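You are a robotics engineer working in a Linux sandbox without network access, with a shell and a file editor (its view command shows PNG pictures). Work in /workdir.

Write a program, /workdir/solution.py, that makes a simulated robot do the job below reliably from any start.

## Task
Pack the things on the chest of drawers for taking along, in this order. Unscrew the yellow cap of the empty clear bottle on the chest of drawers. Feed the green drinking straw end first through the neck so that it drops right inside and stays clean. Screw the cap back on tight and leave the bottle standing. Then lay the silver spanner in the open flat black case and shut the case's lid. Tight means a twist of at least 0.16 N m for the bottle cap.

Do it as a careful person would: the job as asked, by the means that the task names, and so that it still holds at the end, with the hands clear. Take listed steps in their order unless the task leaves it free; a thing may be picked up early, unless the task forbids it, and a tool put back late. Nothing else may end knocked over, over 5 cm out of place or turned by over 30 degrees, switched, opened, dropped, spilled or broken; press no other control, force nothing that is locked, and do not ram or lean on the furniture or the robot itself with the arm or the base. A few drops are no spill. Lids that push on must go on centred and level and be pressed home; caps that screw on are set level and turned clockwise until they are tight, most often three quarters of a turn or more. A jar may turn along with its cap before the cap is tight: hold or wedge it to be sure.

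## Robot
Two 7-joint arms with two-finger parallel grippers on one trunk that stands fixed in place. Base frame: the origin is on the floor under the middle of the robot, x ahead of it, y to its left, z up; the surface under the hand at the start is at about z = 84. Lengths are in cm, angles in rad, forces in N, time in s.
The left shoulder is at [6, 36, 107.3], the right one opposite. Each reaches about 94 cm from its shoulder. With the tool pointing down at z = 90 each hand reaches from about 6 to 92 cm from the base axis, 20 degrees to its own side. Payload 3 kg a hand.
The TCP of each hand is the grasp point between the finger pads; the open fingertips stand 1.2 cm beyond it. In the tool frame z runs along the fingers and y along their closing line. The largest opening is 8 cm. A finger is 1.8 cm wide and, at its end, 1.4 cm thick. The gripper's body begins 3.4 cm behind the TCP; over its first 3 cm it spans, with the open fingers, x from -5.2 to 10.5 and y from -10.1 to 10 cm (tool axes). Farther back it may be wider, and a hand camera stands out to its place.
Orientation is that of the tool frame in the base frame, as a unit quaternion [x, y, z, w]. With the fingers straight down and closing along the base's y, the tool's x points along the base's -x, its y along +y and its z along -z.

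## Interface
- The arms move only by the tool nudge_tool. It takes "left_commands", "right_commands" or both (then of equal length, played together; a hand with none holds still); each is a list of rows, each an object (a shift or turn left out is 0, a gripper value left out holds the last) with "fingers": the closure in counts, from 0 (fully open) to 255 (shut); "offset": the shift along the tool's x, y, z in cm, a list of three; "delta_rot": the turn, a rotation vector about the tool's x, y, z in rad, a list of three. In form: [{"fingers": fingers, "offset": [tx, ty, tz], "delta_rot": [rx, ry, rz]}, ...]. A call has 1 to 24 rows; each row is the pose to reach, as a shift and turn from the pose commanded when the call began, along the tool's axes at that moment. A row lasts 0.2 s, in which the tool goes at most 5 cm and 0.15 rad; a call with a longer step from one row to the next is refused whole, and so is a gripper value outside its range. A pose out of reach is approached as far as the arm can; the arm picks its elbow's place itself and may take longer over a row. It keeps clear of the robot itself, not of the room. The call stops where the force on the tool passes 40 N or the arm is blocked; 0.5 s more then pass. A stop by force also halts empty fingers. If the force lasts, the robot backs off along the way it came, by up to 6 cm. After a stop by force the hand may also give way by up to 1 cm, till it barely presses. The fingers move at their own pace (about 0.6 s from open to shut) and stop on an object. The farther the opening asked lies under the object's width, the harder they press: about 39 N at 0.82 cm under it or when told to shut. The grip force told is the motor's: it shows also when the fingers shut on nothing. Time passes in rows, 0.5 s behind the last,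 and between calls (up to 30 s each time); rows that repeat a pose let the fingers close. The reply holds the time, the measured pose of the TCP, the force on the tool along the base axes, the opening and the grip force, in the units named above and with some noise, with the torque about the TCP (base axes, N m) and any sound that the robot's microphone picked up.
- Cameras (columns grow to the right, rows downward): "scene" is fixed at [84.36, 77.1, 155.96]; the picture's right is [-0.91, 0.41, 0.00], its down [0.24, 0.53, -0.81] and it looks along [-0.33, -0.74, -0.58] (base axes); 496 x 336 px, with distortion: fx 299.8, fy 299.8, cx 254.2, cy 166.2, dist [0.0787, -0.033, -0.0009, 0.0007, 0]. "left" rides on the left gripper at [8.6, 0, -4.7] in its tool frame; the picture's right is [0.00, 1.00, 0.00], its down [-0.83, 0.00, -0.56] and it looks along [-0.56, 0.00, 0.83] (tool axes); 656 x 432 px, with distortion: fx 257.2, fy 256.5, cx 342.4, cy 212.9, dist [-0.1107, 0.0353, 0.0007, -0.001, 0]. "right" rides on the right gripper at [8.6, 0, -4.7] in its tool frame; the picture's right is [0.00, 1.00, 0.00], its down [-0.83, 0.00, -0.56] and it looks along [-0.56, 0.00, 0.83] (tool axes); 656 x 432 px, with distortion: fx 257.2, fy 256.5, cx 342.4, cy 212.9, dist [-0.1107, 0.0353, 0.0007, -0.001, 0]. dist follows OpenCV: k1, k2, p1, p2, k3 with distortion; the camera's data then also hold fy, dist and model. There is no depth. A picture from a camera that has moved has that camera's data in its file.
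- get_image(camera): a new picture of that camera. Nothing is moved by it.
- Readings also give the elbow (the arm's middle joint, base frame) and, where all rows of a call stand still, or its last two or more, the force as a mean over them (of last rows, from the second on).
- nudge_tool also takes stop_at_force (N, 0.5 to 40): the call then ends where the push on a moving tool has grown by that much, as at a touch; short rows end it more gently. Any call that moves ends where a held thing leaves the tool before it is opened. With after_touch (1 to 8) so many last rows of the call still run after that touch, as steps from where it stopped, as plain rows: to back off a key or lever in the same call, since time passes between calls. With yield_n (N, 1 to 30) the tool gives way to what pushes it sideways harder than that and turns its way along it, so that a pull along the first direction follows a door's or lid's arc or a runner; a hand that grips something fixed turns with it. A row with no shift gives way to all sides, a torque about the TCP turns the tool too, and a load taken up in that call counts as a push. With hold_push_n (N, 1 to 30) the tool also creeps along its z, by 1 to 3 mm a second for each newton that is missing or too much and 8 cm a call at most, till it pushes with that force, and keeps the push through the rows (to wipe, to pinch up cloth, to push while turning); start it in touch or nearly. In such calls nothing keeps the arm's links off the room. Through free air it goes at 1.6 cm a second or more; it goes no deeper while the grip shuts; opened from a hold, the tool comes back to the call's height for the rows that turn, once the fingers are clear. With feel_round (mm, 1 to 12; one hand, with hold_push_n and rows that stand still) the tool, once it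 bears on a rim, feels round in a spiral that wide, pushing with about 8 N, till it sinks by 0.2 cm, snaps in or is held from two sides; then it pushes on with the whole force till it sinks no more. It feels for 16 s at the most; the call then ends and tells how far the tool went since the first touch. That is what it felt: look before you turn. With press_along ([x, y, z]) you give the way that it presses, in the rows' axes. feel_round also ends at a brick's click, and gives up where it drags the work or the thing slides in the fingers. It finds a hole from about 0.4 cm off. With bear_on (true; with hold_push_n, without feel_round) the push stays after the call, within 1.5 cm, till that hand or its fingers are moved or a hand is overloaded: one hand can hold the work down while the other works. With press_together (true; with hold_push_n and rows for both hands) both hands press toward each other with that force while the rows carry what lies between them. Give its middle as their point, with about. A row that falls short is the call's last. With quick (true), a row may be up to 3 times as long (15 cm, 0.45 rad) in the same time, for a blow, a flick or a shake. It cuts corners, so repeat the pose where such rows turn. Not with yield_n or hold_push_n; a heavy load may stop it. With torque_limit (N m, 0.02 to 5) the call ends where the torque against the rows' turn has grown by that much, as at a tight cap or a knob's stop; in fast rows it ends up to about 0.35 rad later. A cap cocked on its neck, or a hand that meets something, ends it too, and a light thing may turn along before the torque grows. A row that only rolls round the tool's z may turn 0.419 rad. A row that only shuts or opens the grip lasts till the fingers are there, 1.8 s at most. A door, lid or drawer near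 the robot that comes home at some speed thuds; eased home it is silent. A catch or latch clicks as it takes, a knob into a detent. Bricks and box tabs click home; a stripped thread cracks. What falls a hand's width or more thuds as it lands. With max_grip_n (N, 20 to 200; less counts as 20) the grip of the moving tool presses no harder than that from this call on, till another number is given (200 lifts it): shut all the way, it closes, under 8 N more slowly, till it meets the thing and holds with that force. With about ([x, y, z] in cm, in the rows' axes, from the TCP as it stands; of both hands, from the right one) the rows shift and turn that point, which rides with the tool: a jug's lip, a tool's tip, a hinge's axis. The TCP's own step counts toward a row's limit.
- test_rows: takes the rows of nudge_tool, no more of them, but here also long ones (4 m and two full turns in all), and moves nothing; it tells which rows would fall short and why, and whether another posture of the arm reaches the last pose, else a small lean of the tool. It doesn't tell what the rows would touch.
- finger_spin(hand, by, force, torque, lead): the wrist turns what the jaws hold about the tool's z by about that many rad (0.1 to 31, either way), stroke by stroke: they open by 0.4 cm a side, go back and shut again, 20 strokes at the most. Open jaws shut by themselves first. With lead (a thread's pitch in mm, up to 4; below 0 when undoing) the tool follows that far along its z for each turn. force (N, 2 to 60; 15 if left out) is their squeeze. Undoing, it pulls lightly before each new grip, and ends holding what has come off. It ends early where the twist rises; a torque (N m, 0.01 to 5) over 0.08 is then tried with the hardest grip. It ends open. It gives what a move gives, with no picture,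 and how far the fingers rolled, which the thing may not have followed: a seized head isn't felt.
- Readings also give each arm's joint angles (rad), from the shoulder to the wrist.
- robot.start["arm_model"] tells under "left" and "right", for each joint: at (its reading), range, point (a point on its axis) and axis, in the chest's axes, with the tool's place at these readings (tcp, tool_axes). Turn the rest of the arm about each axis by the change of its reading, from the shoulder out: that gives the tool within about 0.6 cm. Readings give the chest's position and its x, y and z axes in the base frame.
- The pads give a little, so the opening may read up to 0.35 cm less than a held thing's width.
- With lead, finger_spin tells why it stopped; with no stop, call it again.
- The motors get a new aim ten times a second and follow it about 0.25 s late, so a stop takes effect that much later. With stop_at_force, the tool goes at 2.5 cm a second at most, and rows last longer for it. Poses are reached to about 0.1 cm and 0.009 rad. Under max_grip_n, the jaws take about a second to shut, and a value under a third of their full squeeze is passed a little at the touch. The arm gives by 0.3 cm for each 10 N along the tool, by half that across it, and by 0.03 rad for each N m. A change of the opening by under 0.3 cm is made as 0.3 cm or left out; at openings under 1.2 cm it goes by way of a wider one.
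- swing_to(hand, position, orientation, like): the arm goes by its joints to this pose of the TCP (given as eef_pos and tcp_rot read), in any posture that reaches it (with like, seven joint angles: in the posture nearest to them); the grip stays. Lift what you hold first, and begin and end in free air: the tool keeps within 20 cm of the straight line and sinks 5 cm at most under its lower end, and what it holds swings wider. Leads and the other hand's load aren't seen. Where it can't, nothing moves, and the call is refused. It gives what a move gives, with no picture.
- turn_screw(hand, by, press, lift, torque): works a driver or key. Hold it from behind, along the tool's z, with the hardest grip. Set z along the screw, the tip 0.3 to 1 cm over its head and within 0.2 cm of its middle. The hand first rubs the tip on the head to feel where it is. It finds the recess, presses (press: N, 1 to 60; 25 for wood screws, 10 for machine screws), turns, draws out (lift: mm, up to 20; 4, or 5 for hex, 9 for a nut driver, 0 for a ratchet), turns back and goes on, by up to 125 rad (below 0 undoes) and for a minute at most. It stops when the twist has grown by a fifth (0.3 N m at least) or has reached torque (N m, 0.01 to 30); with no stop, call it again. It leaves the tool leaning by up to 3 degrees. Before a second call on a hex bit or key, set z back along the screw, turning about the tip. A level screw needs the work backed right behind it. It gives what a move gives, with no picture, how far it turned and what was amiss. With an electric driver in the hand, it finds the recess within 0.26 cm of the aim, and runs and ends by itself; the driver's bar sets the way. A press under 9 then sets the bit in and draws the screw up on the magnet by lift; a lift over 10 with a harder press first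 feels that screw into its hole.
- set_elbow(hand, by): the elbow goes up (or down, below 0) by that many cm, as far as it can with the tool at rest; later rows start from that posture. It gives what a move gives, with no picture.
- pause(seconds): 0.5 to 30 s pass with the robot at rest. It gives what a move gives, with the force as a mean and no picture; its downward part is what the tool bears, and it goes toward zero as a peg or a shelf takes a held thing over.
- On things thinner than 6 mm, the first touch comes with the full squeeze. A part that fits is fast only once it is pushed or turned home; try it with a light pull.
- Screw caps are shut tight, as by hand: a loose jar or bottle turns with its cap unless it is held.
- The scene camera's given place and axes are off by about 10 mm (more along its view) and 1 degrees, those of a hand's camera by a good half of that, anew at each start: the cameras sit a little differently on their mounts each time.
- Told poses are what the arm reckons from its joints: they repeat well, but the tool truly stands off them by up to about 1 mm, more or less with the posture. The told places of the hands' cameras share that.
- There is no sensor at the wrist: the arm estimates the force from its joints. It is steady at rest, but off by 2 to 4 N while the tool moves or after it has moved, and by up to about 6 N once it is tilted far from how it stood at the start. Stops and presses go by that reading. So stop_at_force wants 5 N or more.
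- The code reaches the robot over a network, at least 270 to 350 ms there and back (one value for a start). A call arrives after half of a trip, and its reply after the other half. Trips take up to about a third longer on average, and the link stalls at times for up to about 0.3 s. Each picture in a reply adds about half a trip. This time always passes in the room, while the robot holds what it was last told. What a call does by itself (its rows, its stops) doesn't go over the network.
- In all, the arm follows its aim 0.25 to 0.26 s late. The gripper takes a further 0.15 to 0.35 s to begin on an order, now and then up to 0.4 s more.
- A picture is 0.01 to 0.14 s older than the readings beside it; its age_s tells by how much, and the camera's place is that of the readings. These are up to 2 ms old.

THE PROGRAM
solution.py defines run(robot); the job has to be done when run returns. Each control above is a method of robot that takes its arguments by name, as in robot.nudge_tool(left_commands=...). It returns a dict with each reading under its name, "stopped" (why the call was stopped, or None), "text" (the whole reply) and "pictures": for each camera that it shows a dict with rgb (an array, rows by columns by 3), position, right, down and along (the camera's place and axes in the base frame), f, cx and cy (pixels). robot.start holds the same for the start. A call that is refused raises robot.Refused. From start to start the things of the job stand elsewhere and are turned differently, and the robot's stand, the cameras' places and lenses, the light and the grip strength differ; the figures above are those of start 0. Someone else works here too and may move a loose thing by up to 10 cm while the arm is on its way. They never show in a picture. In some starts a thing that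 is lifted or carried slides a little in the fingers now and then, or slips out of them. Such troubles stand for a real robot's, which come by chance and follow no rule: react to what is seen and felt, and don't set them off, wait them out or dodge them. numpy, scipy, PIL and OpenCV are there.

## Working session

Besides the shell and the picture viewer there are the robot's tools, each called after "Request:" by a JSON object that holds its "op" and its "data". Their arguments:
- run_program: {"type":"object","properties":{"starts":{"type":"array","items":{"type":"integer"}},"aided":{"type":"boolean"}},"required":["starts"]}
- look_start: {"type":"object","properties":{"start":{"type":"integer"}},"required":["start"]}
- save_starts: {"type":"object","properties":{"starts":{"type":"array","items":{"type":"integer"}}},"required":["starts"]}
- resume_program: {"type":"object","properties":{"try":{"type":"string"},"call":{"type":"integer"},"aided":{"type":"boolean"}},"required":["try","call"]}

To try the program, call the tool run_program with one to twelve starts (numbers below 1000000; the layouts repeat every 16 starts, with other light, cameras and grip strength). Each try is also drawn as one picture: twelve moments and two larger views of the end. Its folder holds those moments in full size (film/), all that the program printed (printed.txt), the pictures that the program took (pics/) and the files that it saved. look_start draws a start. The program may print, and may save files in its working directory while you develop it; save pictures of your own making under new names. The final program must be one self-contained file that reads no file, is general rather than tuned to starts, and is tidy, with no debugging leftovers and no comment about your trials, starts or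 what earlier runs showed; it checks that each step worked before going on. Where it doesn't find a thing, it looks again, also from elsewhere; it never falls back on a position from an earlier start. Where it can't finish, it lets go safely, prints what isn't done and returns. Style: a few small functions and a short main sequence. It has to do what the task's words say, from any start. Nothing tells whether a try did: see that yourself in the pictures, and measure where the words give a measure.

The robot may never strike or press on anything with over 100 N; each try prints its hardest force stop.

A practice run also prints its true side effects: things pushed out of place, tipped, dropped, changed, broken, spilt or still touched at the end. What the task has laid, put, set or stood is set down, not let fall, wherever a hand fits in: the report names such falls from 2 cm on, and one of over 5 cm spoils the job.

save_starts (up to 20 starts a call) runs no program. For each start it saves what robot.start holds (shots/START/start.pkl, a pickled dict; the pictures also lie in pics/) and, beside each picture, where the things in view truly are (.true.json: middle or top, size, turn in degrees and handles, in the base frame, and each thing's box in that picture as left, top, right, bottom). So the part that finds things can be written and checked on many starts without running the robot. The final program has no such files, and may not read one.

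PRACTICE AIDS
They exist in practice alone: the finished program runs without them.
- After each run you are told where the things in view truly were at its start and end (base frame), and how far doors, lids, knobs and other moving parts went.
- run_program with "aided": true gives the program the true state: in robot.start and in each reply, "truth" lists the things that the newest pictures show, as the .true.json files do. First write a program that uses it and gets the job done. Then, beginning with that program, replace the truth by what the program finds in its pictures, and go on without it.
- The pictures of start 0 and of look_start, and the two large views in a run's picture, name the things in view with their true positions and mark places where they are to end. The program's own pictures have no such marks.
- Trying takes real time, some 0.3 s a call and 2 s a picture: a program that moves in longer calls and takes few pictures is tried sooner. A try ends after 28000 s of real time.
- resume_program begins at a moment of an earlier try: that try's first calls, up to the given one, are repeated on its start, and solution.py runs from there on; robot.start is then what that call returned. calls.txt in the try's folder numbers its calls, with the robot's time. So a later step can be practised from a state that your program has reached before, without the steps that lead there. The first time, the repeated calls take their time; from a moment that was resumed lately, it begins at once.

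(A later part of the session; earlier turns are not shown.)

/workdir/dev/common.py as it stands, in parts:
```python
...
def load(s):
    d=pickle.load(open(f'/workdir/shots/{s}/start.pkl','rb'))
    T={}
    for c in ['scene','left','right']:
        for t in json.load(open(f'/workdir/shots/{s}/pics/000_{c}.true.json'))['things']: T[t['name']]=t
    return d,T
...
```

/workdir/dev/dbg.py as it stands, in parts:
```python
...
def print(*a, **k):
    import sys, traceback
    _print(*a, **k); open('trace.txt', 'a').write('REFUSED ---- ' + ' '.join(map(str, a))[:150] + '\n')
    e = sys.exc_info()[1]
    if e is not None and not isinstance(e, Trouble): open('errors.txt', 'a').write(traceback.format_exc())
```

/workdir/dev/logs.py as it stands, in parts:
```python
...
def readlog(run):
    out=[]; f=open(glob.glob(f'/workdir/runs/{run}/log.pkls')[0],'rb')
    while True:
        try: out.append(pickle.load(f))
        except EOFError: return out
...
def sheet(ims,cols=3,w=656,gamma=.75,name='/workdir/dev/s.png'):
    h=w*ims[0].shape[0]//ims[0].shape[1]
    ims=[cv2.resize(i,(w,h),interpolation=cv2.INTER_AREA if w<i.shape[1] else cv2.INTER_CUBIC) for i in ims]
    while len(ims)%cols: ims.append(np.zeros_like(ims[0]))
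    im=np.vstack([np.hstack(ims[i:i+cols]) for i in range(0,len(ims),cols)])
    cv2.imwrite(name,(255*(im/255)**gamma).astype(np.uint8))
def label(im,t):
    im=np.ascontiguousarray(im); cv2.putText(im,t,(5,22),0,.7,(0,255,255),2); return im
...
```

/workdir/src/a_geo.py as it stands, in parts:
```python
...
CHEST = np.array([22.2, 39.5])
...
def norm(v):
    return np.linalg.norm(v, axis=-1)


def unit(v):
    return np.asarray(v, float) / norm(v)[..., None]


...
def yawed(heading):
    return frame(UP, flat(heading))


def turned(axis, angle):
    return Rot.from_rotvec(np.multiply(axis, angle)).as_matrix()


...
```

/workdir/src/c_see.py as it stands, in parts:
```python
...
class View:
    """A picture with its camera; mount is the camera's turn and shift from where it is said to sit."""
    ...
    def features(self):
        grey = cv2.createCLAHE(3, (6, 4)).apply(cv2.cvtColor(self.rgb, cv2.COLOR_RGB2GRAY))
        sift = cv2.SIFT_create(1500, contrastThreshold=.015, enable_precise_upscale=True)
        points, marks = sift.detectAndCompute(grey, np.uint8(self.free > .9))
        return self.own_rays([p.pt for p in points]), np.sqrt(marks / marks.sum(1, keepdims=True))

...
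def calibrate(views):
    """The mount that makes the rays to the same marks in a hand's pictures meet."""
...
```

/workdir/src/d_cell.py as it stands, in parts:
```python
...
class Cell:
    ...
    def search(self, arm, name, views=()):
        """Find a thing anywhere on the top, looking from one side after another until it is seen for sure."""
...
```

```bash
cd /workdir; ls runs/049_start96 runs/049_start96/film; cat dev/logs.py
```

```text
runs/049_start96:
calls.txt
film
film.png
log.pkls
pics
printed.txt
solution.py
trace.txt

runs/049_start96/film:
00_0s.png
01_20s.png
02_41s.png
03_98s.png
04_124s.png
05_173s.png
06_217s.png
07_260s.png
08_351s.png
09_439s.png
10_518s.png
11_638s.png
import pickle,glob,sys
sys.path.insert(0,'/workdir/dev')
exec(''.join(open(f).read() for f in sorted(glob.glob('/workdir/src/*.py'))))
np.set_printoptions(precision=2,suppress=True,linewidth=200)
def readlog(run):
    out=[]; f=open(glob.glob(f'/workdir/runs/{run}/log.pkls')[0],'rb')
    while True:
        try: out.append(pickle.load(f))
        except EOFError: return out
def mkviews(log,mounts=None,chest=None):
    if mounts is None:
        mounts={l['cam']:l['mount'] for l in log}
    V=[View(l['pic'],mounts[l['cam']],l['balls']) for l in log]
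    chest=log[-1]['places']['chest'] if chest is None else chest
    W={}
    for v,l in zip(V,log):
        w=W.setdefault(l['cam'],[WOOD]); v.wood=np.median(w,0); v.learn_wood(chest); w.append(v.wood)
    return V
def sheet(ims,cols=3,w=656,gamma=.75,name='/workdir/dev/s.png'):
    h=w*ims[0].shape[0]//ims[0].shape[1]
    ims=[cv2.resize(i,(w,h),interpolation=cv2.INTER_AREA if w<i.shape[1] else cv2.INTER_CUBIC) for i in ims]
    while len(ims)%cols: ims.append(np.zeros_like(ims[0]))
    im=np.vstack([np.hstack(ims[i:i+cols]) for i in range(0,len(ims),cols)])
    cv2.imwrite(name,(255*(im/255)**gamma).astype(np.uint8))
def label(im,t):
    im=np.ascontiguousarray(im); cv2.putText(im,t,(5,22),0,.7,(0,255,255),2); return im
if __name__=='__main__':
    log=readlog(sys.argv[1]); idx=eval(sys.argv[2]) if len(sys.argv)>2 else range(len(log))
    sheet([label(log[i]['pic']['rgb'][:,:,::-1],f"{i} {log[i]['cam'][0]} {log[i]['tag']}") for i in idx],int(sys.argv[3]) if len(sys.argv)>3 else 3,int(sys.argv[4]) if len(sys.argv)>4 else 600)
```

```bash
cd /workdir/dev; cat > t_cal96.py <<'E'
from logs import *
import sys
for run in sys.argv[1:]:
    log=readlog(run)
    for side in ('right','left'):
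        idx=[i for i,l in enumerate(log[:15]) if l['cam']==side]
        V=[View(log[i]['pic'],np.zeros(6),log[i]['balls']) for i in idx]
        m,d=calibrate(V)
        print(run,side,idx,m[:3]*100,m[3:],round(d,3),[len(v.features[0]) for v in V])
E
python t_cal96.py 049_start96 049_start95 049_start94; python logs.py 049_start96 "[1,3,4,5,6,7,8,19,23,38,39,40]" 3 520
```

```text
049_start96 right [1, 3, 4, 5, 6, 7, 8] [ 1.   -0.53  0.42] [0.31 0.16 3.85] 0.175 [1406, 1373, 1339, 1396, 1348, 1355, 1378]
049_start96 left [0, 9, 10, 11, 12, 13, 14] [ 0.22  0.83 -0.57] [ 0.   -0.05 -0.89] 0.138 [1354, 1273, 1302, 1347, 1310, 1307, 1352]
049_start95 right [1, 3, 4, 5, 6, 7, 8] [ 0.36  0.21 -1.08] [ 0.36 -0.33 -0.11] 0.112 [1401, 1364, 1241, 1346, 1340, 1345, 1326]
049_start95 left [0, 9, 10, 11, 12, 13, 14] [ 0.61  0.08 -0.66] [-0.   -0.02 -0.34] 0.153 [1359, 1263, 1294, 1324, 1303, 1262, 1309]
049_start94 right [1, 3, 4, 5, 6, 7, 8] [ 0.99 -0.97  0.62] [ 0.5  -0.62  0.32] 0.18 [1313, 1327, 1270, 1331, 1303, 1293, 1309]
049_start94 left [0, 9, 10, 11, 12, 13, 14] [-0.88  1.22 -1.15] [-0.01 -0.03  1.07] 0.123 [1390, 1290, 1316, 1300, 1303, 1292, 1332]
```

View /workdir/dev/s.png

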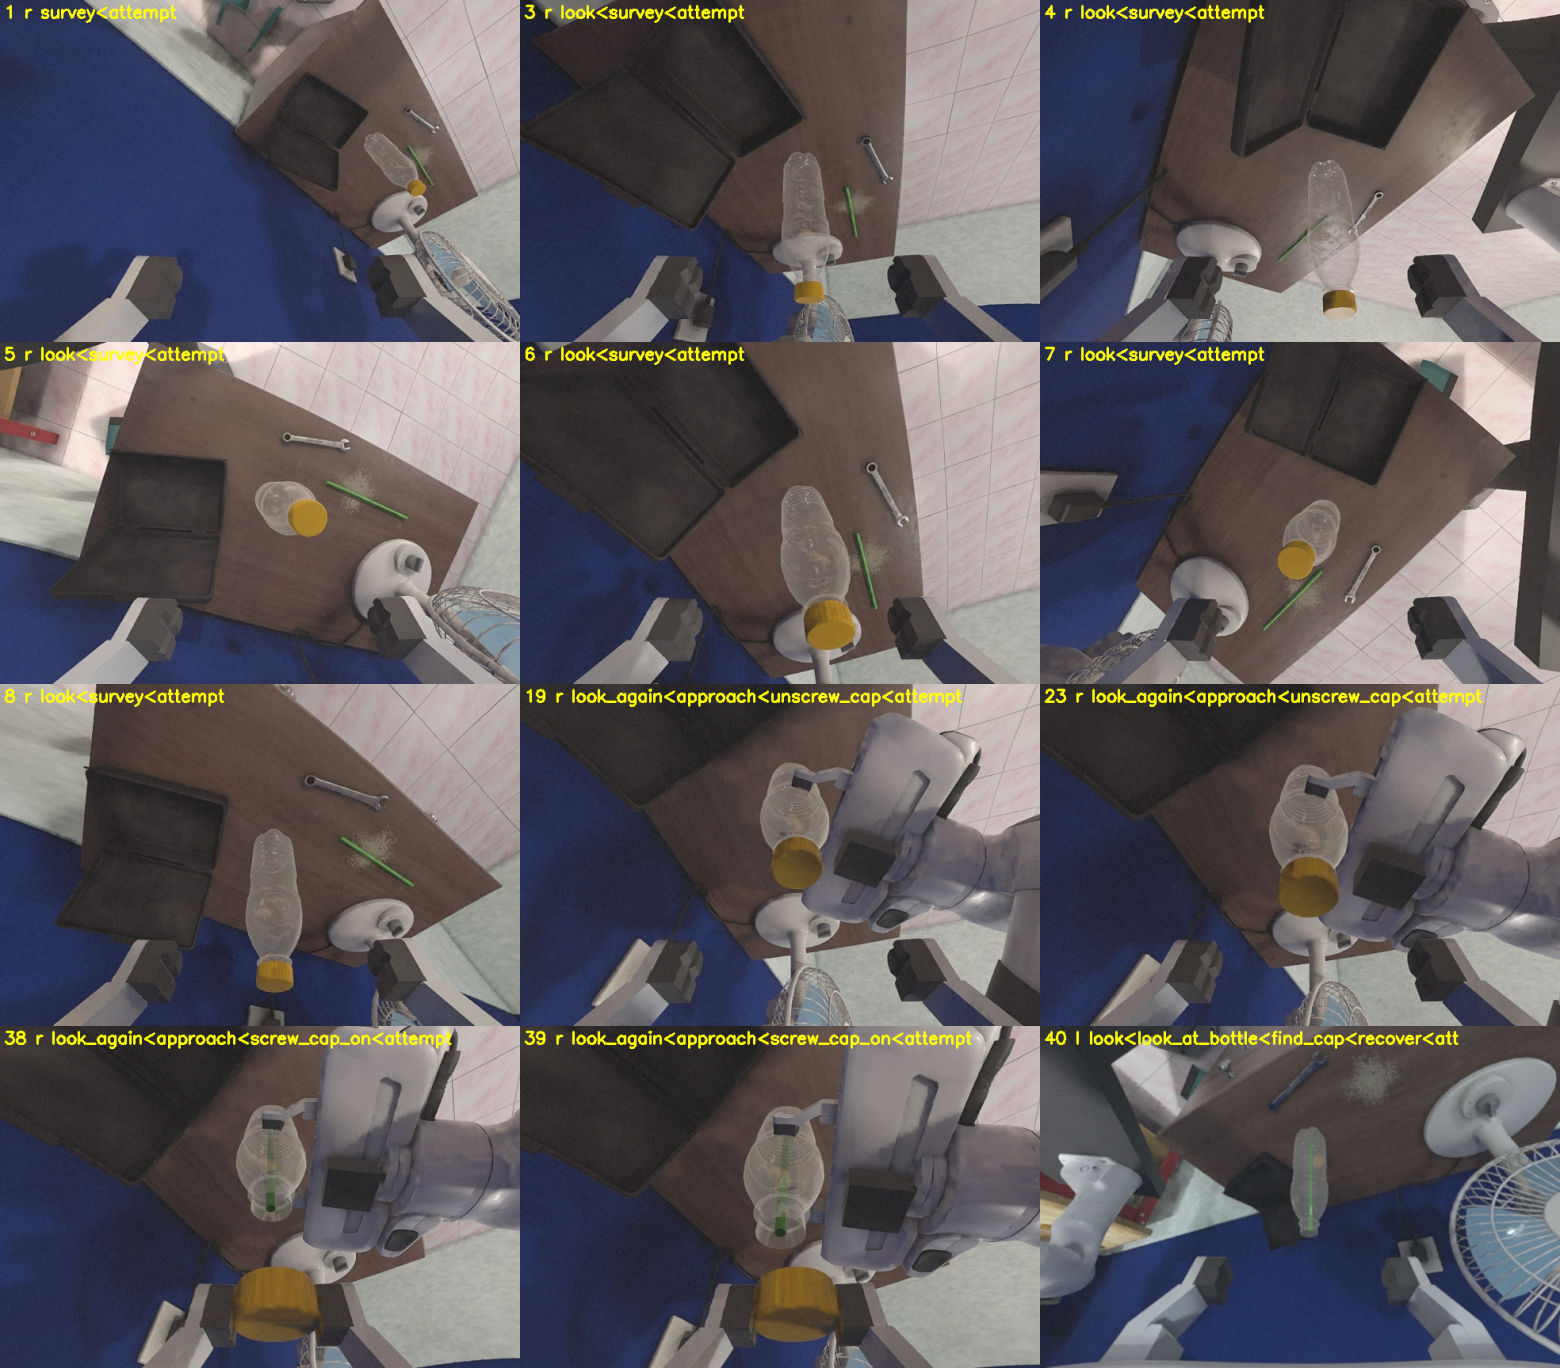

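```bash
cd /workdir/dev; cat > t_cal96b.py <<'E'
from logs import *
import sys, collections
log=readlog(sys.argv[1]); side=sys.argv[2]
idx=[i for i,l in enumerate(log[:15]) if l['cam']==side]
views=[View(log[i]['pic'],np.zeros(6),log[i]['balls']) for i in idx]
for i in idx: print(i, log[i]['pic']['position'], log[i]['pic'].get('age_s'), log[i]['pic']['f'])
pairs=[]
for (i, a), (j, b) in itertools.combinations(enumerate(views), 2):
    for best, second in cv2.BFMatcher().knnMatch(a.features[1], b.features[1], k=2):
        if best.distance < .8 * second.distance:
            pairs.append((i, j, a.features[0][best.queryIdx], b.features[0][best.trainIdx]))
first, second, rays_a, rays_b = map(np.array, zip(*pairs))
told_axes, told_eyes = np.array([v.told_axes for v in views]), np.array([v.told_eye for v in views])
def misses(mount):
    axes, eyes = told_axes @ turned(mount[:3], 1), told_eyes + told_axes @ mount[3:]
    a, b = np.einsum('nij,nj->ni', axes[first], rays_a), np.einsum('nij,nj->ni', axes[second], rays_b)
    base = unit(eyes[second] - eyes[first])
    return 257 * (np.cross(base, a) * b).sum(1) / np.hypot(norm(np.cross(base, a)), norm(np.cross(base, b)))
usual=np.array([.01] * 3 + [1] * 3)
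for z in np.arange(-1,5.1,.5):
    mount=np.zeros(5)
    for pixels in (8, 3, 1, .5):
        near = np.abs(misses(np.r_[mount,z])) < 4 * pixels
        fit = least_squares(lambda m: np.r_[misses(np.r_[m,z])[near], .3 * m / usual[:5]], mount, loss='cauchy', f_scale=pixels, x_scale=usual[:5])
        mount = fit.x
    r=misses(np.r_[mount,z]); inl=np.abs(r)<1
    print(z, mount[:3]*100, mount[3:], inl.sum(), len(r), round(np.log1p(np.minimum(r**2,9)/.25).sum(),1), [int((inl&((first==k)|(second==k))).sum()) for k in range(7)])
E
python t_cal96b.py 049_start96 right; ls ../runs/*/log.pkls | wc -l
```

```text
1 [ 38.92 -23.99 137.58] 0.105 257.2
3 [ 43.42  -7.72 113.89] 0.102 257.2
4 [ 63.43 -17.03 115.01] 0.102 257.2
5 [ 59.87   1.29 124.21] 0.118 257.2
6 [ 54.61  -2.33 115.83] 0.096 257.2
7 [ 59.62  -1.57 124.12] 0.108 257.2
8 [ 45.7    9.32 114.9 ] 0.11 257.2
-1.0 [ 0.74 -0.98  1.26] [0.47 0.14] 245 1018 2789.6 [36, 73, 25, 83, 107, 107, 59]
-0.5 [ 0.78 -0.88  1.09] [0.43 0.15] 250 1018 2768.9 [39, 74, 26, 85, 110, 105, 61]
0.0 [ 0.81 -0.85  0.96] [0.42 0.16] 262 1018 2750.1 [49, 80, 25, 90, 111, 107, 62]
0.5 [ 0.86 -0.76  0.87] [0.39 0.17] 267 1018 2733.5 [54, 80, 28, 92, 109, 109, 62]
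1.0 [ 0.93 -0.62  0.77] [0.34 0.19] 269 1018 2722.8 [57, 78, 30, 92, 108, 110, 63]
1.5 [ 1.07 -0.42  0.55] [0.26 0.24] 269 1018 2722.2 [59, 78, 30, 93, 106, 110, 62]
2.0 [ 1.18 -0.27  0.39] [0.2  0.27] 264 1018 2729.8 [54, 74, 31, 93, 106, 108, 62]
2.5 [ 1.28 -0.13  0.2 ] [0.15 0.3 ] 264 1018 2743.5 [51, 74, 30, 94, 107, 108, 64]
3.0 [ 1.17 -0.25  0.24] [0.21 0.25] 251 1018 2767.0 [43, 71, 29, 91, 101, 104, 63]
3.5 [ 1.07 -0.43  0.34] [0.27 0.2 ] 247 1018 2788.4 [36, 68, 30, 88, 102, 107, 63]
4.0 [ 0.54  0.22 -0.01] [-0.01 -0.07] 265 1018 2738.5 [34, 71, 32, 109, 103, 119, 62]
4.5 [ 0.58  0.24 -0.02] [-0.02 -0.04] 267 1018 2741.3 [38, 69, 39, 107, 99, 118, 64]
5.0 [ 0.54  0.38 -0.19] [-0.05 -0.11] 252 1018 2769.3 [31, 68, 33, 105, 96, 112, 59]
97
```

```bash
cd /workdir/dev; nproc; cat > t_calcache.py <<'E'
from logs import *
import os
from multiprocessing import Pool
cv2.setNumThreads(1)
def head(run,n=15):
    out=[]; f=open(f'/workdir/runs/{run}/log.pkls','rb')
    try:
        for _ in range(n): out.append(pickle.load(f))
    except EOFError: pass
    return out
def one(run):
    log=head(run); res=[]
    if len(log)<15 or not all('survey' in l['tag'] for l in log): return res
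    for side in ('right','left'):
        idx=[i for i,l in enumerate(log) if l['cam']==side]
        views=[View(log[i]['pic'],np.zeros(6),log[i]['balls']) for i in idx]
        pairs=[]
        for (i, a), (j, b) in itertools.combinations(enumerate(views), 2):
            for best, second in cv2.BFMatcher().knnMatch(a.features[1], b.features[1], k=2):
                if best.distance < .8 * second.distance:
                    pairs.append((i, j, a.features[0][best.queryIdx], b.features[0][best.trainIdx]))
        res.append(dict(run=run,side=side,pairs=list(map(np.array,zip(*pairs))),axes=np.array([v.told_axes for v in views]),eyes=np.array([v.told_eye for v in views]),
            med=np.median([v.rgb for v in views],0).astype(np.uint8),lens=views[0].lens,dist=views[0].dist,chest=log[-1]['places']['chest']))
    return res
if __name__=='__main__':
    runs=sorted(p.split('/')[-2] for p in glob.glob('/workdir/runs/*/log.pkls'))
    with Pool(os.cpu_count()) as p: R=sum(p.map(one,runs,1),[])
    pickle.dump(R,open('cal.pkl','wb')); print(len(R))
E
time OMP_NUM_THREADS=1 OPENBLAS_NUM_THREADS=1 python t_calcache.py
```

```text
2multiprocessing.pool.RemoteTraceback: 
"""
Traceback (most recent call last):
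  File "/workdir/dev/t_calcache.py", line 23, in one
    med=np.median([v.rgb for v in views],0).astype(np.uint8),lens=views[0].lens,dist=views[0].dist,chest=log[-1]['places']['chest']))
                                                                                                         ~~~~~~~~~~~~~~~~~^^^^^^^^^
KeyError: 'chest'
"""

The above exception was the direct cause of the following exception:

Traceback (most recent call last):
  File "/workdir/dev/t_calcache.py", line 27, in <module>
    with Pool(os.cpu_count()) as p: R=sum(p.map(one,runs,1),[])
                                          ~~~~~^^^^^^^^^^^^
KeyError: 'chest'

real	1m51.336s
user	2m59.303s
sys	0m18.577s
```

```bash
cd /workdir/dev; sed -i "s/if len(log)<15 or not all/if len(log)<15 or 'chest' not in log[-1]['places'] or not all/" t_calcache.py; time OMP_NUM_THREADS=1 OPENBLAS_NUM_THREADS=1 python t_calcache.py; cat > t_cal2.py <<'E'
from logs import *
R=pickle.load(open('cal.pkl','rb'))
sheet([label(r['med'][:,:,::-1],r['run']+r['side']) for r in R[::14]][:12],4,400)
E
python t_cal2.py
```

```text
138
real	1m31.195s
user	2m42.747s
sys	0m14.865s
```

View /workdir/dev/s.png

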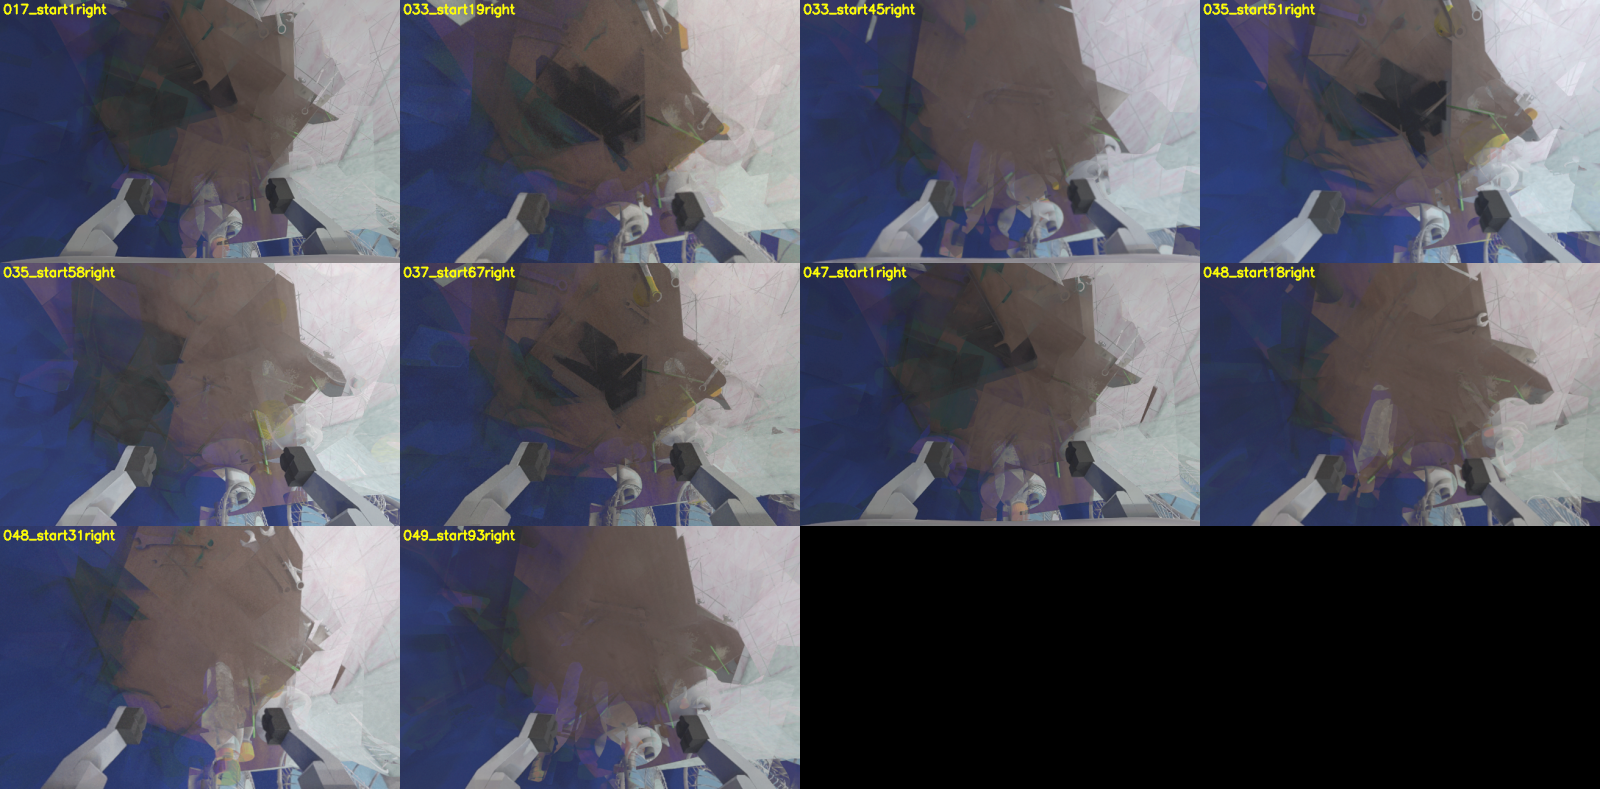

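```bash
cd /workdir/dev; cat > t_cal3.py <<'E'
from logs import *
R=pickle.load(open('cal.pkl','rb'))
ref=[r for r in R if r['run']=='035_start58' and r['side']=='right'][0]
g=lambda r: np.log(np.float32(r['med'][...,1])+5)
k=656/400
# masks: polygons inside pad + adjoining finger
polys=[np.array([(137,448),(155,448),(155,470),(148,488),(138,486),(122,480),(120,470)])*k-[0,263*k], np.array([(281,449),(297,449),(312,468),(312,478),(298,485),(288,485),(281,470)])*k-[0,263*k]]
def crop(im,c,s,n=150):  # 2x upsampled about c with scale s
    M=np.array([[s/2,0,c[0]-s/2*n/2],[0,s/2,c[1]-s/2*n/2]]); return cv2.warpAffine(im,M,(n+1,n+1),flags=cv2.INTER_LINEAR|cv2.WARP_INVERSE_MAP,borderMode=cv2.BORDER_REPLICATE)
for r in R:
    out=[];sc=[]
    for poly in polys:
        c=poly.mean(0); m=np.zeros((432,656),np.float32); cv2.fillPoly(m,[np.int32(poly)],1); m=cv2.erode(m,np.ones((5,5)))
        big=crop(g(r),c,1,400); best=(-1,)
        for s in np.exp(np.linspace(-.25,.25,11)):
            res=np.nan_to_num(cv2.matchTemplate(big,crop(g(ref),c,s),cv2.TM_CCOEFF_NORMED,mask=np.uint8(crop(m,c,s)>.5)),nan=-1,posinf=-1)
            _,v,_,p=cv2.minMaxLoc(res)
            if v>best[0]: best=(v,c+(np.array(p)+75-200)/2)
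        out.append(best[1]); sc.append(best[0])
    xy=cv2.undistortPointsIter(np.float64(out).reshape(-1,1,2),r['lens'],r['dist'],None,None,(3,30,1e-6))[:,0]
    r['fing']=xy; r['fsc']=min(sc)
pickle.dump(R,open('cal.pkl','wb'))
print(np.sort([r['fsc'] for r in R])[:20])
E
time python t_cal3.py
cat > t_cal4.py <<'E'
from logs import *
R=pickle.load(open('cal.pkl','rb'))
usual=np.array([.01] * 3 + [1] * 3)
def old(r):
    first, second, rays_a, rays_b=r['pairs']; told_axes,told_eyes=r['axes'],r['eyes']
    def misses(mount):
        axes, eyes = told_axes @ turned(mount[:3], 1), told_eyes + told_axes @ mount[3:]
        a, b = np.einsum('nij,nj->ni', axes[first], rays_a), np.einsum('nij,nj->ni', axes[second], rays_b)
        base = unit(eyes[second] - eyes[first])
        return 257 * (np.cross(base, a) * b).sum(1) / np.hypot(norm(np.cross(base, a)), norm(np.cross(base, b)))
    mount=np.zeros(6)
    for pixels in (8, 3, 1, .5):
        near = np.abs(misses(mount)) < 4 * pixels
        fit = least_squares(lambda m: np.r_[misses(m)[near], .3 * m / usual], mount, loss='cauchy', f_scale=pixels, x_scale=usual)
        mount = fit.x
    return mount
def judge(M,show=8):
    M=np.array(M); F=np.array([r['fing'] for r in R])
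    Rm=Rot.from_rotvec(M[:,:3]).as_matrix()
    def shifts(P):  # mount shift that the fingers tell, given the rotation
        d=np.einsum('nij,nkj->nki',Rm,np.concatenate([F,np.ones((len(F),2,1))],-1)); d=unit(d)
        A=np.eye(3)-d[...,:,None]*d[...,None,:]
        return np.linalg.solve(A.sum(1),np.einsum('nkij,kj->ni',A,P.reshape(2,3))[...,None])[...,0]
    P0=np.c_[F.mean(0),[1,1]]*8.7
    P=least_squares(lambda P:np.r_[(shifts(P)-M[:,3:]).ravel(),.5*(P-P0.ravel())],P0.ravel(),loss='cauchy',f_scale=.15).x
    E=M[:,3:]-shifts(P)
    print('P',P,'true sd',shifts(P).std(0),'rot sd',M[:,:3].std(0)*100); print('err mad',1.48*np.median(np.abs(E),0),'rms',np.sqrt((E**2).mean(0)))
    for i in np.argsort(-norm(E))[:show]: print('  ',R[i]['run'],R[i]['side'],M[i,3:],E[i],round(R[i]['fsc'],2))
    return E
if __name__=='__main__': judge([old(r) for r in R],16)
E
time python t_cal4.py
```

```text
[0.61 0.62 0.64 0.64 0.69 0.69 0.71 0.72 0.73 0.73 0.74 0.74 0.75 0.75 0.75 0.77 0.77 0.78 0.78 0.78]
P [-4.01  4.08  7.73  4.31  4.14  8.65] true sd [0.27 0.36 0.69] rot sd [0.68 0.63 0.73]
err mad [0.17 0.12 0.25] rms [0.19 0.2  0.42]
   049_start96 right [0.31 0.16 3.85] [0.38 0.29 2.28] 0.86
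   033_start47 left [ 0.58 -0.53  1.56] [0.57 0.08 1.59] 0.82
   048_start22 right [0.33 0.91 2.02] [-0.29  0.43  1.46] 0.87
   033_start47 right [ 0.42  1.14 -1.48] [ 0.48  0.55 -1.18] 0.89
   033_start46 left [-0.04 -0.07  0.38] [ 0.55 -0.23  1.24] 0.75
   049_start89 right [0.35 0.28 0.46] [-0.24  0.33  0.91] 0.83
   048_start20 left [-0.01 -0.06 -1.43] [-0.39 -0.1  -0.83] 0.86
   035_start50 left [0.11 0.46 1.12] [-0.28  0.47  0.73] 0.71
   035_start49 left [-0.09 -0.06 -0.45] [-0.2  -0.59 -0.53] 0.81
   037_start75 left [0.03 0.02 0.66] [0.01 0.22 0.72] 0.85
   035_start59 left [-0.13  0.06 -0.69] [-0.06  0.27  0.68] 0.8
   033_start6 left [-0.22  0.02  0.81] [-0.3   0.18  0.6 ] 0.85
   033_start35 left [ 0.29 -0.06  0.12] [-0.12  0.04 -0.68] 0.87
   033_start46 right [ 0.03 -0.46 -1.19] [ 0.3   0.05 -0.61] 0.9
   035_start53 left [ 0.01 -0.    0.41] [-0.16 -0.18 -0.63] 0.85
   048_start31 left [-0.04  0.05 -0.89] [-0.32 -0.53 -0.26] 0.86
real	0m52.856s
user	0m47.017s
sys	0m5.714s

real	0m15.580s
user	0m15.984s
sys	0m0.123s
```

```bash
cd /workdir/dev; cat > t_cal5.py <<'E'
from t_cal4 import *
def tri(r,mount):
    first, second, rays_a, rays_b=r['pairs']; told_axes,told_eyes=r['axes'],r['eyes']
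    axes, eyes = told_axes @ turned(mount[:3], 1), told_eyes + told_axes @ mount[3:]
    a, b = np.einsum('nij,nj->ni', axes[first], rays_a), np.einsum('nij,nj->ni', axes[second], rays_b)
    B=eyes[second] - eyes[first]; base = unit(B)
    miss=257 * (np.cross(base, a) * b).sum(1) / np.hypot(norm(np.cross(base, a)), norm(np.cross(base, b)))
    n=np.cross(a,b); t=(np.cross(B,b)*n).sum(1)/(n*n).sum(1)
    return miss, eyes[first]+t[:,None]*a
if __name__=='__main__':
    M=[old(r) for r in R]; E=judge(M,0); out=[]
    for r,m,e in zip(R,M,E):
        miss,P=tri(r,m); loc=(P[:,:2]-r['chest'][:2])@yawed(r['chest'][2])[:2,:2]
        on=(np.abs(miss)<1.5)&(np.abs(loc)<CHEST).all(1)&(np.abs(P[:,2]-84)<5); z=P[on,2]
        zs=np.arange(80,88,.02); dens=np.exp(-((z[:,None]-zs)/.25)**2).sum(0); pk=zs[dens.argmax()]
        out.append((pk-84,e[2],dens.max(),dens[np.abs(zs-pk)>.6].max(),on.sum(),(np.abs(miss)<1.5).sum()))
    out=np.array(out); print(np.corrcoef(out[:,0],out[:,1])); print(np.percentile(out,[0,5,25,50,75,95,100],axis=0))
    for i in np.argsort(-np.abs(out[:,0]))[:14]: print(R[i]['run'],R[i]['side'],out[i])
    for i in np.argsort(out[:,2])[:6]: print(R[i]['run'],R[i]['side'],out[i])
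E
time python t_cal5.py
```

```text
P [-4.01  4.08  7.73  4.31  4.14  8.65] true sd [0.27 0.36 0.69] rot sd [0.68 0.63 0.73]
err mad [0.17 0.12 0.25] rms [0.19 0.2  0.42]
[[1.   0.04]
 [0.04 1.  ]]
[[  -0.22   -1.18   19.55   14.73  108.    235.  ]
 [  -0.04   -0.52   38.53   20.33  175.25  293.85]
 [   0.04   -0.14   64.54   30.1   224.75  405.25]
 [   0.11    0.01  104.7    39.07  307.5   552.5 ]
 [   0.18    0.2   135.3    50.43  380.75  737.25]
 [   0.44    0.68  268.11   66.81  524.1   931.65]
 [   0.82    2.28  473.02   92.47  957.   1297.  ]]
033_start19 right [  0.82  -0.47  28.88  19.93 176.   280.  ]
037_start66 right [  0.76  -0.03  43.88  26.25 197.   624.  ]
033_start47 right [  0.58  -1.18  48.24  17.35 164.   269.  ]
037_start75 right [  0.48   0.07  37.86  22.22 181.   261.  ]
048_start24 right [  0.48   0.12  59.37  30.2  209.   312.  ]
017_start1 left [  0.46   0.02  54.88  20.4  193.   372.  ]
037_start67 right [  0.44   0.58  30.37  19.52 162.   294.  ]
035_start60 right [  0.44  -0.21  74.26  34.35 253.   409.  ]
033_start35 left [  0.42  -0.68  58.46  26.68 192.   327.  ]
049_start91 left [  0.42  -0.04  51.6   20.99 171.   319.  ]
049_start102 right [  0.38  -0.12  44.23  27.52 193.   369.  ]
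035_start59 right [  0.38  -0.1  103.05  49.29 341.   735.  ]
037_start61 right [  0.36   0.12  83.07  45.98 296.   523.  ]
048_start31 right [  0.36   0.5   65.41  37.17 254.   430.  ]
033_start42 right [ -0.22   0.2   19.55  17.04 167.   338.  ]
033_start19 right [  0.82  -0.47  28.88  19.93 176.   280.  ]
037_start67 right [  0.44   0.58  30.37  19.52 162.   294.  ]
048_start19 right [  0.34   0.56  30.47  25.81 193.   293.  ]
049_start89 right [  0.3    0.91  36.31  27.3  210.   435.  ]
049_start96 right [  0.36   2.28  36.46  17.   180.   298.  ]
real	0m15.090s
user	0m15.613s
sys	0m0.152s
```

```bash
cd /workdir/dev; cat > t_cal6.py <<'E'
from t_cal5 import *
M=[old(r) for r in R]; E=judge(M,0); out=[]
for r,m,e in zip(R,M,E):
    miss,P=tri(r,m)
    on=(np.abs(miss)<1.5)&(np.abs(P[:,2])<15); z=P[on,2]
    zs=np.arange(-12,12,.05); dens=np.exp(-((z[:,None]-zs)/1.2)**2).sum(0); pk=zs[dens.argmax()]
    out.append((pk,e[2],dens.max(),dens[np.abs(zs-pk)>3].max(),on.sum(),(np.abs(miss)<1.5).sum()))
out=np.array(out); print(np.corrcoef(out[:,0],out[:,1])); print(np.percentile(out,[0,5,25,50,75,95,100],axis=0))
for i in np.argsort(-np.abs(out[:,1]))[:14]: print(R[i]['run'],R[i]['side'],out[i])
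for i in np.argsort(out[:,2])[:6]: print(R[i]['run'],R[i]['side'],out[i])
E
time python t_cal6.py
```

```text
P [-4.01  4.08  7.73  4.31  4.14  8.65] true sd [0.27 0.36 0.69] rot sd [0.68 0.63 0.73]
err mad [0.17 0.12 0.25] rms [0.19 0.2  0.42]
[[1.   0.26]
 [0.26 1.  ]]
[[  -7.15   -1.18    4.42    3.21   24.    235.  ]
 [  -2.84   -0.52    6.94    4.48   31.85  293.85]
 [  -0.7    -0.14   15.7     9.22   68.5   405.25]
 [   0.      0.01   27.59   13.98  109.    552.5 ]
 [   0.6     0.2    41.43   19.12  148.75  737.25]
 [   2.26    0.68   68.13   27.34  196.6   931.65]
 [   7.75    2.28  122.06   38.24  289.   1297.  ]]
049_start96 right [  7.75   2.28   8.65   6.11  45.   298.  ]
033_start47 left [  0.5    1.59  69.19  16.51 169.   895.  ]
048_start22 right [ -5.2    1.46   4.42   4.32  24.   351.  ]
033_start46 left [  2.3    1.24  47.06  26.46 149.   853.  ]
033_start47 right [ -7.15  -1.18   6.83   5.23  34.   269.  ]
049_start89 right [  2.9    0.91  17.15  15.83 103.   435.  ]
048_start20 left [ -0.9   -0.83  15.21  10.08  70.   472.  ]
035_start50 left [ -0.75   0.73  11.39   4.17  35.   295.  ]
037_start75 left [ -1.     0.72  27.69   9.72  81.   487.  ]
033_start35 left [ -0.2   -0.68  11.65   4.62  35.   327.  ]
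035_start59 left [ -1.45   0.68  23.91  11.19  88.   460.  ]
035_start53 left [  0.25  -0.63  48.27  15.36 129.   755.  ]
033_start46 right [  2.25  -0.61  17.31  17.03 148.   864.  ]
033_start6 left [ -0.7    0.6   29.61  14.12  99.   488.  ]
048_start22 right [ -5.2    1.46   4.42   4.32  24.   351.  ]
037_start75 right [ -2.1    0.07   4.44   4.22  28.   261.  ]
047_start5 right [ -3.05  -0.52   5.05   3.87  29.   385.  ]
033_start19 right [ -5.9   -0.47   5.51   5.43  34.   280.  ]
048_start31 left [ -1.7   -0.26   6.21   4.82  25.   479.  ]
033_start47 right [ -7.15  -1.18   6.83   5.23  34.   269.  ]
real	0m15.309s
user	0m15.851s
sys	0m0.127s
```

```bash
cd /workdir; python - <<'E'
import glob,re,numpy as np
np.set_printoptions(precision=2,suppress=True,linewidth=200)
rows=[]
for f in sorted(glob.glob('runs/*/trace.txt')):
    L=open(f).read().split('\n'); pos=lambda l: np.array(eval(re.search(r'(\[[-\d., ]+\]) F',l).group(1)))
    off=None
    for i,l in enumerate(L):
        if 'spin<twist_off<unscrew' in l: before,off=pos(L[i-1]),pos(l)
        if 'touch<screw_cap_on' in l and off is not None:
            nxt=L[i+1]; feel='feel_round' in nxt; sp=L[i+1+feel]
            if 'spin<' not in sp: print(f[5:17],'nospin',pos(l),nxt[:100]); continue
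            r=re.search(r"rolled': ([-\d.]+)",sp)
            rows.append((f[5:17],pos(l)[2],np.linalg.norm((off-before)[:2]),np.linalg.norm((pos(sp)-pos(l))[:2]),pos(sp)[2],float(r.group(1)),off[2],pos(nxt)-pos(l) if feel else ''))
A=np.array([r[1:7] for r in rows]); print(len(A)); print(np.percentile(A,[0,5,25,50,75,95,100],axis=0))
for r in rows:
    if r[1]>107.25 or r[2]>.3 or r[3]>.3: print(r[0],np.array(r[1:7]),r[7])
E
```

```text
017_start7/t nospin [ 41.59  25.65 111.34] 149 t311.6 move<withdraw<recover<attempt R  [41.34, 25.9, 111.11] F[0.1, -0.4, 0.9] w3.0 g41.9 
017_start7/t nospin [ 41.3   25.93 108.58] 172 t350.9 move<withdraw<recover<attempt R  [40.9, 26.38, 109.53] F[-0.6, -0.4, -0.2] w3.0 g41.7 Traceback (most recent call last):
  File "<stdin>", line 13, in <module>
AttributeError: 'NoneType' object has no attribute 'group'
```

```bash
cd /workdir; cat > dev/capstat.py <<'E'
import glob,re,sys,numpy as np
np.set_printoptions(precision=2,suppress=True,linewidth=200)
rows=[]
for f in sorted(glob.glob('/workdir/runs/*/trace.txt')):
    name=f.split('/')[-2]
    if name<sys.argv[1]: continue
    L=open(f).read().split('\n'); pos=lambda l: np.array(eval(re.search(r'(\[[-\d., ]+\]) F',l).group(1)))
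    off=None
    for i,l in enumerate(L):
        if 'spin<twist_off<unscrew' in l: before,off=pos(L[i-1]),pos(l)
        if 'touch<screw_cap_on' in l and off is not None:
            nxt=L[i+1]; feel='feel_round' in nxt; sp=L[i+1+feel]
            r=re.search(r"rolled': ([-\d.]+)",sp)
            if not r: print(name,'nospin',pos(l),nxt[:100]); continue
            rows.append((name,pos(l)[2],np.linalg.norm((off-before)[:2]),np.linalg.norm((pos(sp)-pos(l))[:2]),pos(sp)[2],float(r.group(1)),off[2],pos(nxt)-pos(l) if feel else ''))
A=np.array([r[1:7] for r in rows]); print(len(A),'touch z, off shift, on shift, end z, rolled, off z'); print(np.percentile(A,[0,5,25,50,75,95,100],axis=0))
for r in rows:
    if r[1]>107.25 or r[2]>.3 or r[3]>.3: print(r[0],np.array(r[1:7]),r[7])
E
python dev/capstat.py 030
```

```text
035_start60 nospin [ 61.42   3.87 107.76] 116 t248.4 screw_cap_on<attempt R {'hold_push_n': 6, 'feel_round': 5} [61.0, 3.46, 107.76] F[5.4, -1
42 touch z, off shift, on shift, end z, rolled, off z
[[106.75   0.02   0.03 106.34   1.06 107.3 ]
 [106.81   0.05   0.03 106.39   5.86 107.34]
 [106.89   0.08   0.07 106.49   5.94 107.41]
 [107.5    0.13   0.16 106.52   6.04 107.47]
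 [107.68   0.21   0.28 106.6    6.14 107.5 ]
 [107.73   0.53   0.38 106.76   6.28 107.54]
 [107.75   0.83   0.56 107.46   9.11 107.55]]
033_start19 [107.75   0.21   0.2  106.58   6.21 107.51] [ 0.09  0.25 -0.79]
033_start39 [107.65   0.2    0.31 106.5    5.79 107.34] [-0.14  0.24 -0.77]
033_start41 [107.72   0.08   0.56 106.75   9.11 107.52] [-0.5  -0.28 -0.41]
033_start43 [107.61   0.2    0.25 106.45   6.06 107.37] [-0.17 -0.1  -0.79]
033_start46 [107.72   0.36   0.29 106.65   6.13 107.55] [-0.14  0.37 -0.74]
033_start47 [107.68   0.26   0.22 106.56   5.86 107.52] [ 0.27 -0.09 -0.78]
035_start50 [107.52   0.07   0.03 106.35   5.95 107.3 ] [-0.07 -0.02 -0.8 ]
035_start51 [107.65   0.23   0.31 106.57   5.86 107.42] [-0.21  0.16 -0.78]
035_start53 [107.7    0.19   0.19 106.5    6.   107.51] [ 0.15  0.05 -0.82]
035_start56 [107.68   0.15   0.13 106.45   6.04 107.37] [-0.1   0.06 -0.8 ]
037_start62 [107.57   0.21   0.31 106.39   6.21 107.37] [-0.31 -0.06 -0.84]
037_start64 [107.73   0.83   0.43 106.6    6.11 107.48] [ 0.28  0.12 -0.76]
037_start66 [107.67   0.54   0.27 106.52   6.11 107.49] [-0.29  0.1  -0.77]
037_start68 [107.68   0.22   0.33 106.76   6.28 107.52] [ 0.04 -0.26 -0.73]
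037_start69 [107.6    0.18   0.27 106.45   6.18 107.38] [ 0.28  0.08 -0.75]
037_start74 [107.48   0.16   0.07 106.39   6.04 107.36] [-0.14 -0.09 -0.77]
049_start88 [107.75   0.05   0.34 106.82   5.93 107.49] [-0.01 -0.45 -0.74]
049_start90 [107.68   0.13   0.37 106.5    6.21 107.42] [ 0.36 -0.16 -0.76]
049_start94 [107.65   0.08   0.15 106.58   5.86 107.48] [-0.13 -0.11 -0.76]
049_start95 [107.62   0.1    0.23 106.66   6.21 107.37] [ 0.17 -0.09 -0.7 ]
049_start96 [107.7    0.71   0.35 107.46   1.06 107.44] [-0.1   0.5  -0.03]
049_start97 [107.59   0.25   0.38 106.45   6.04 107.4 ] [-0.1  -0.37 -0.77]
```

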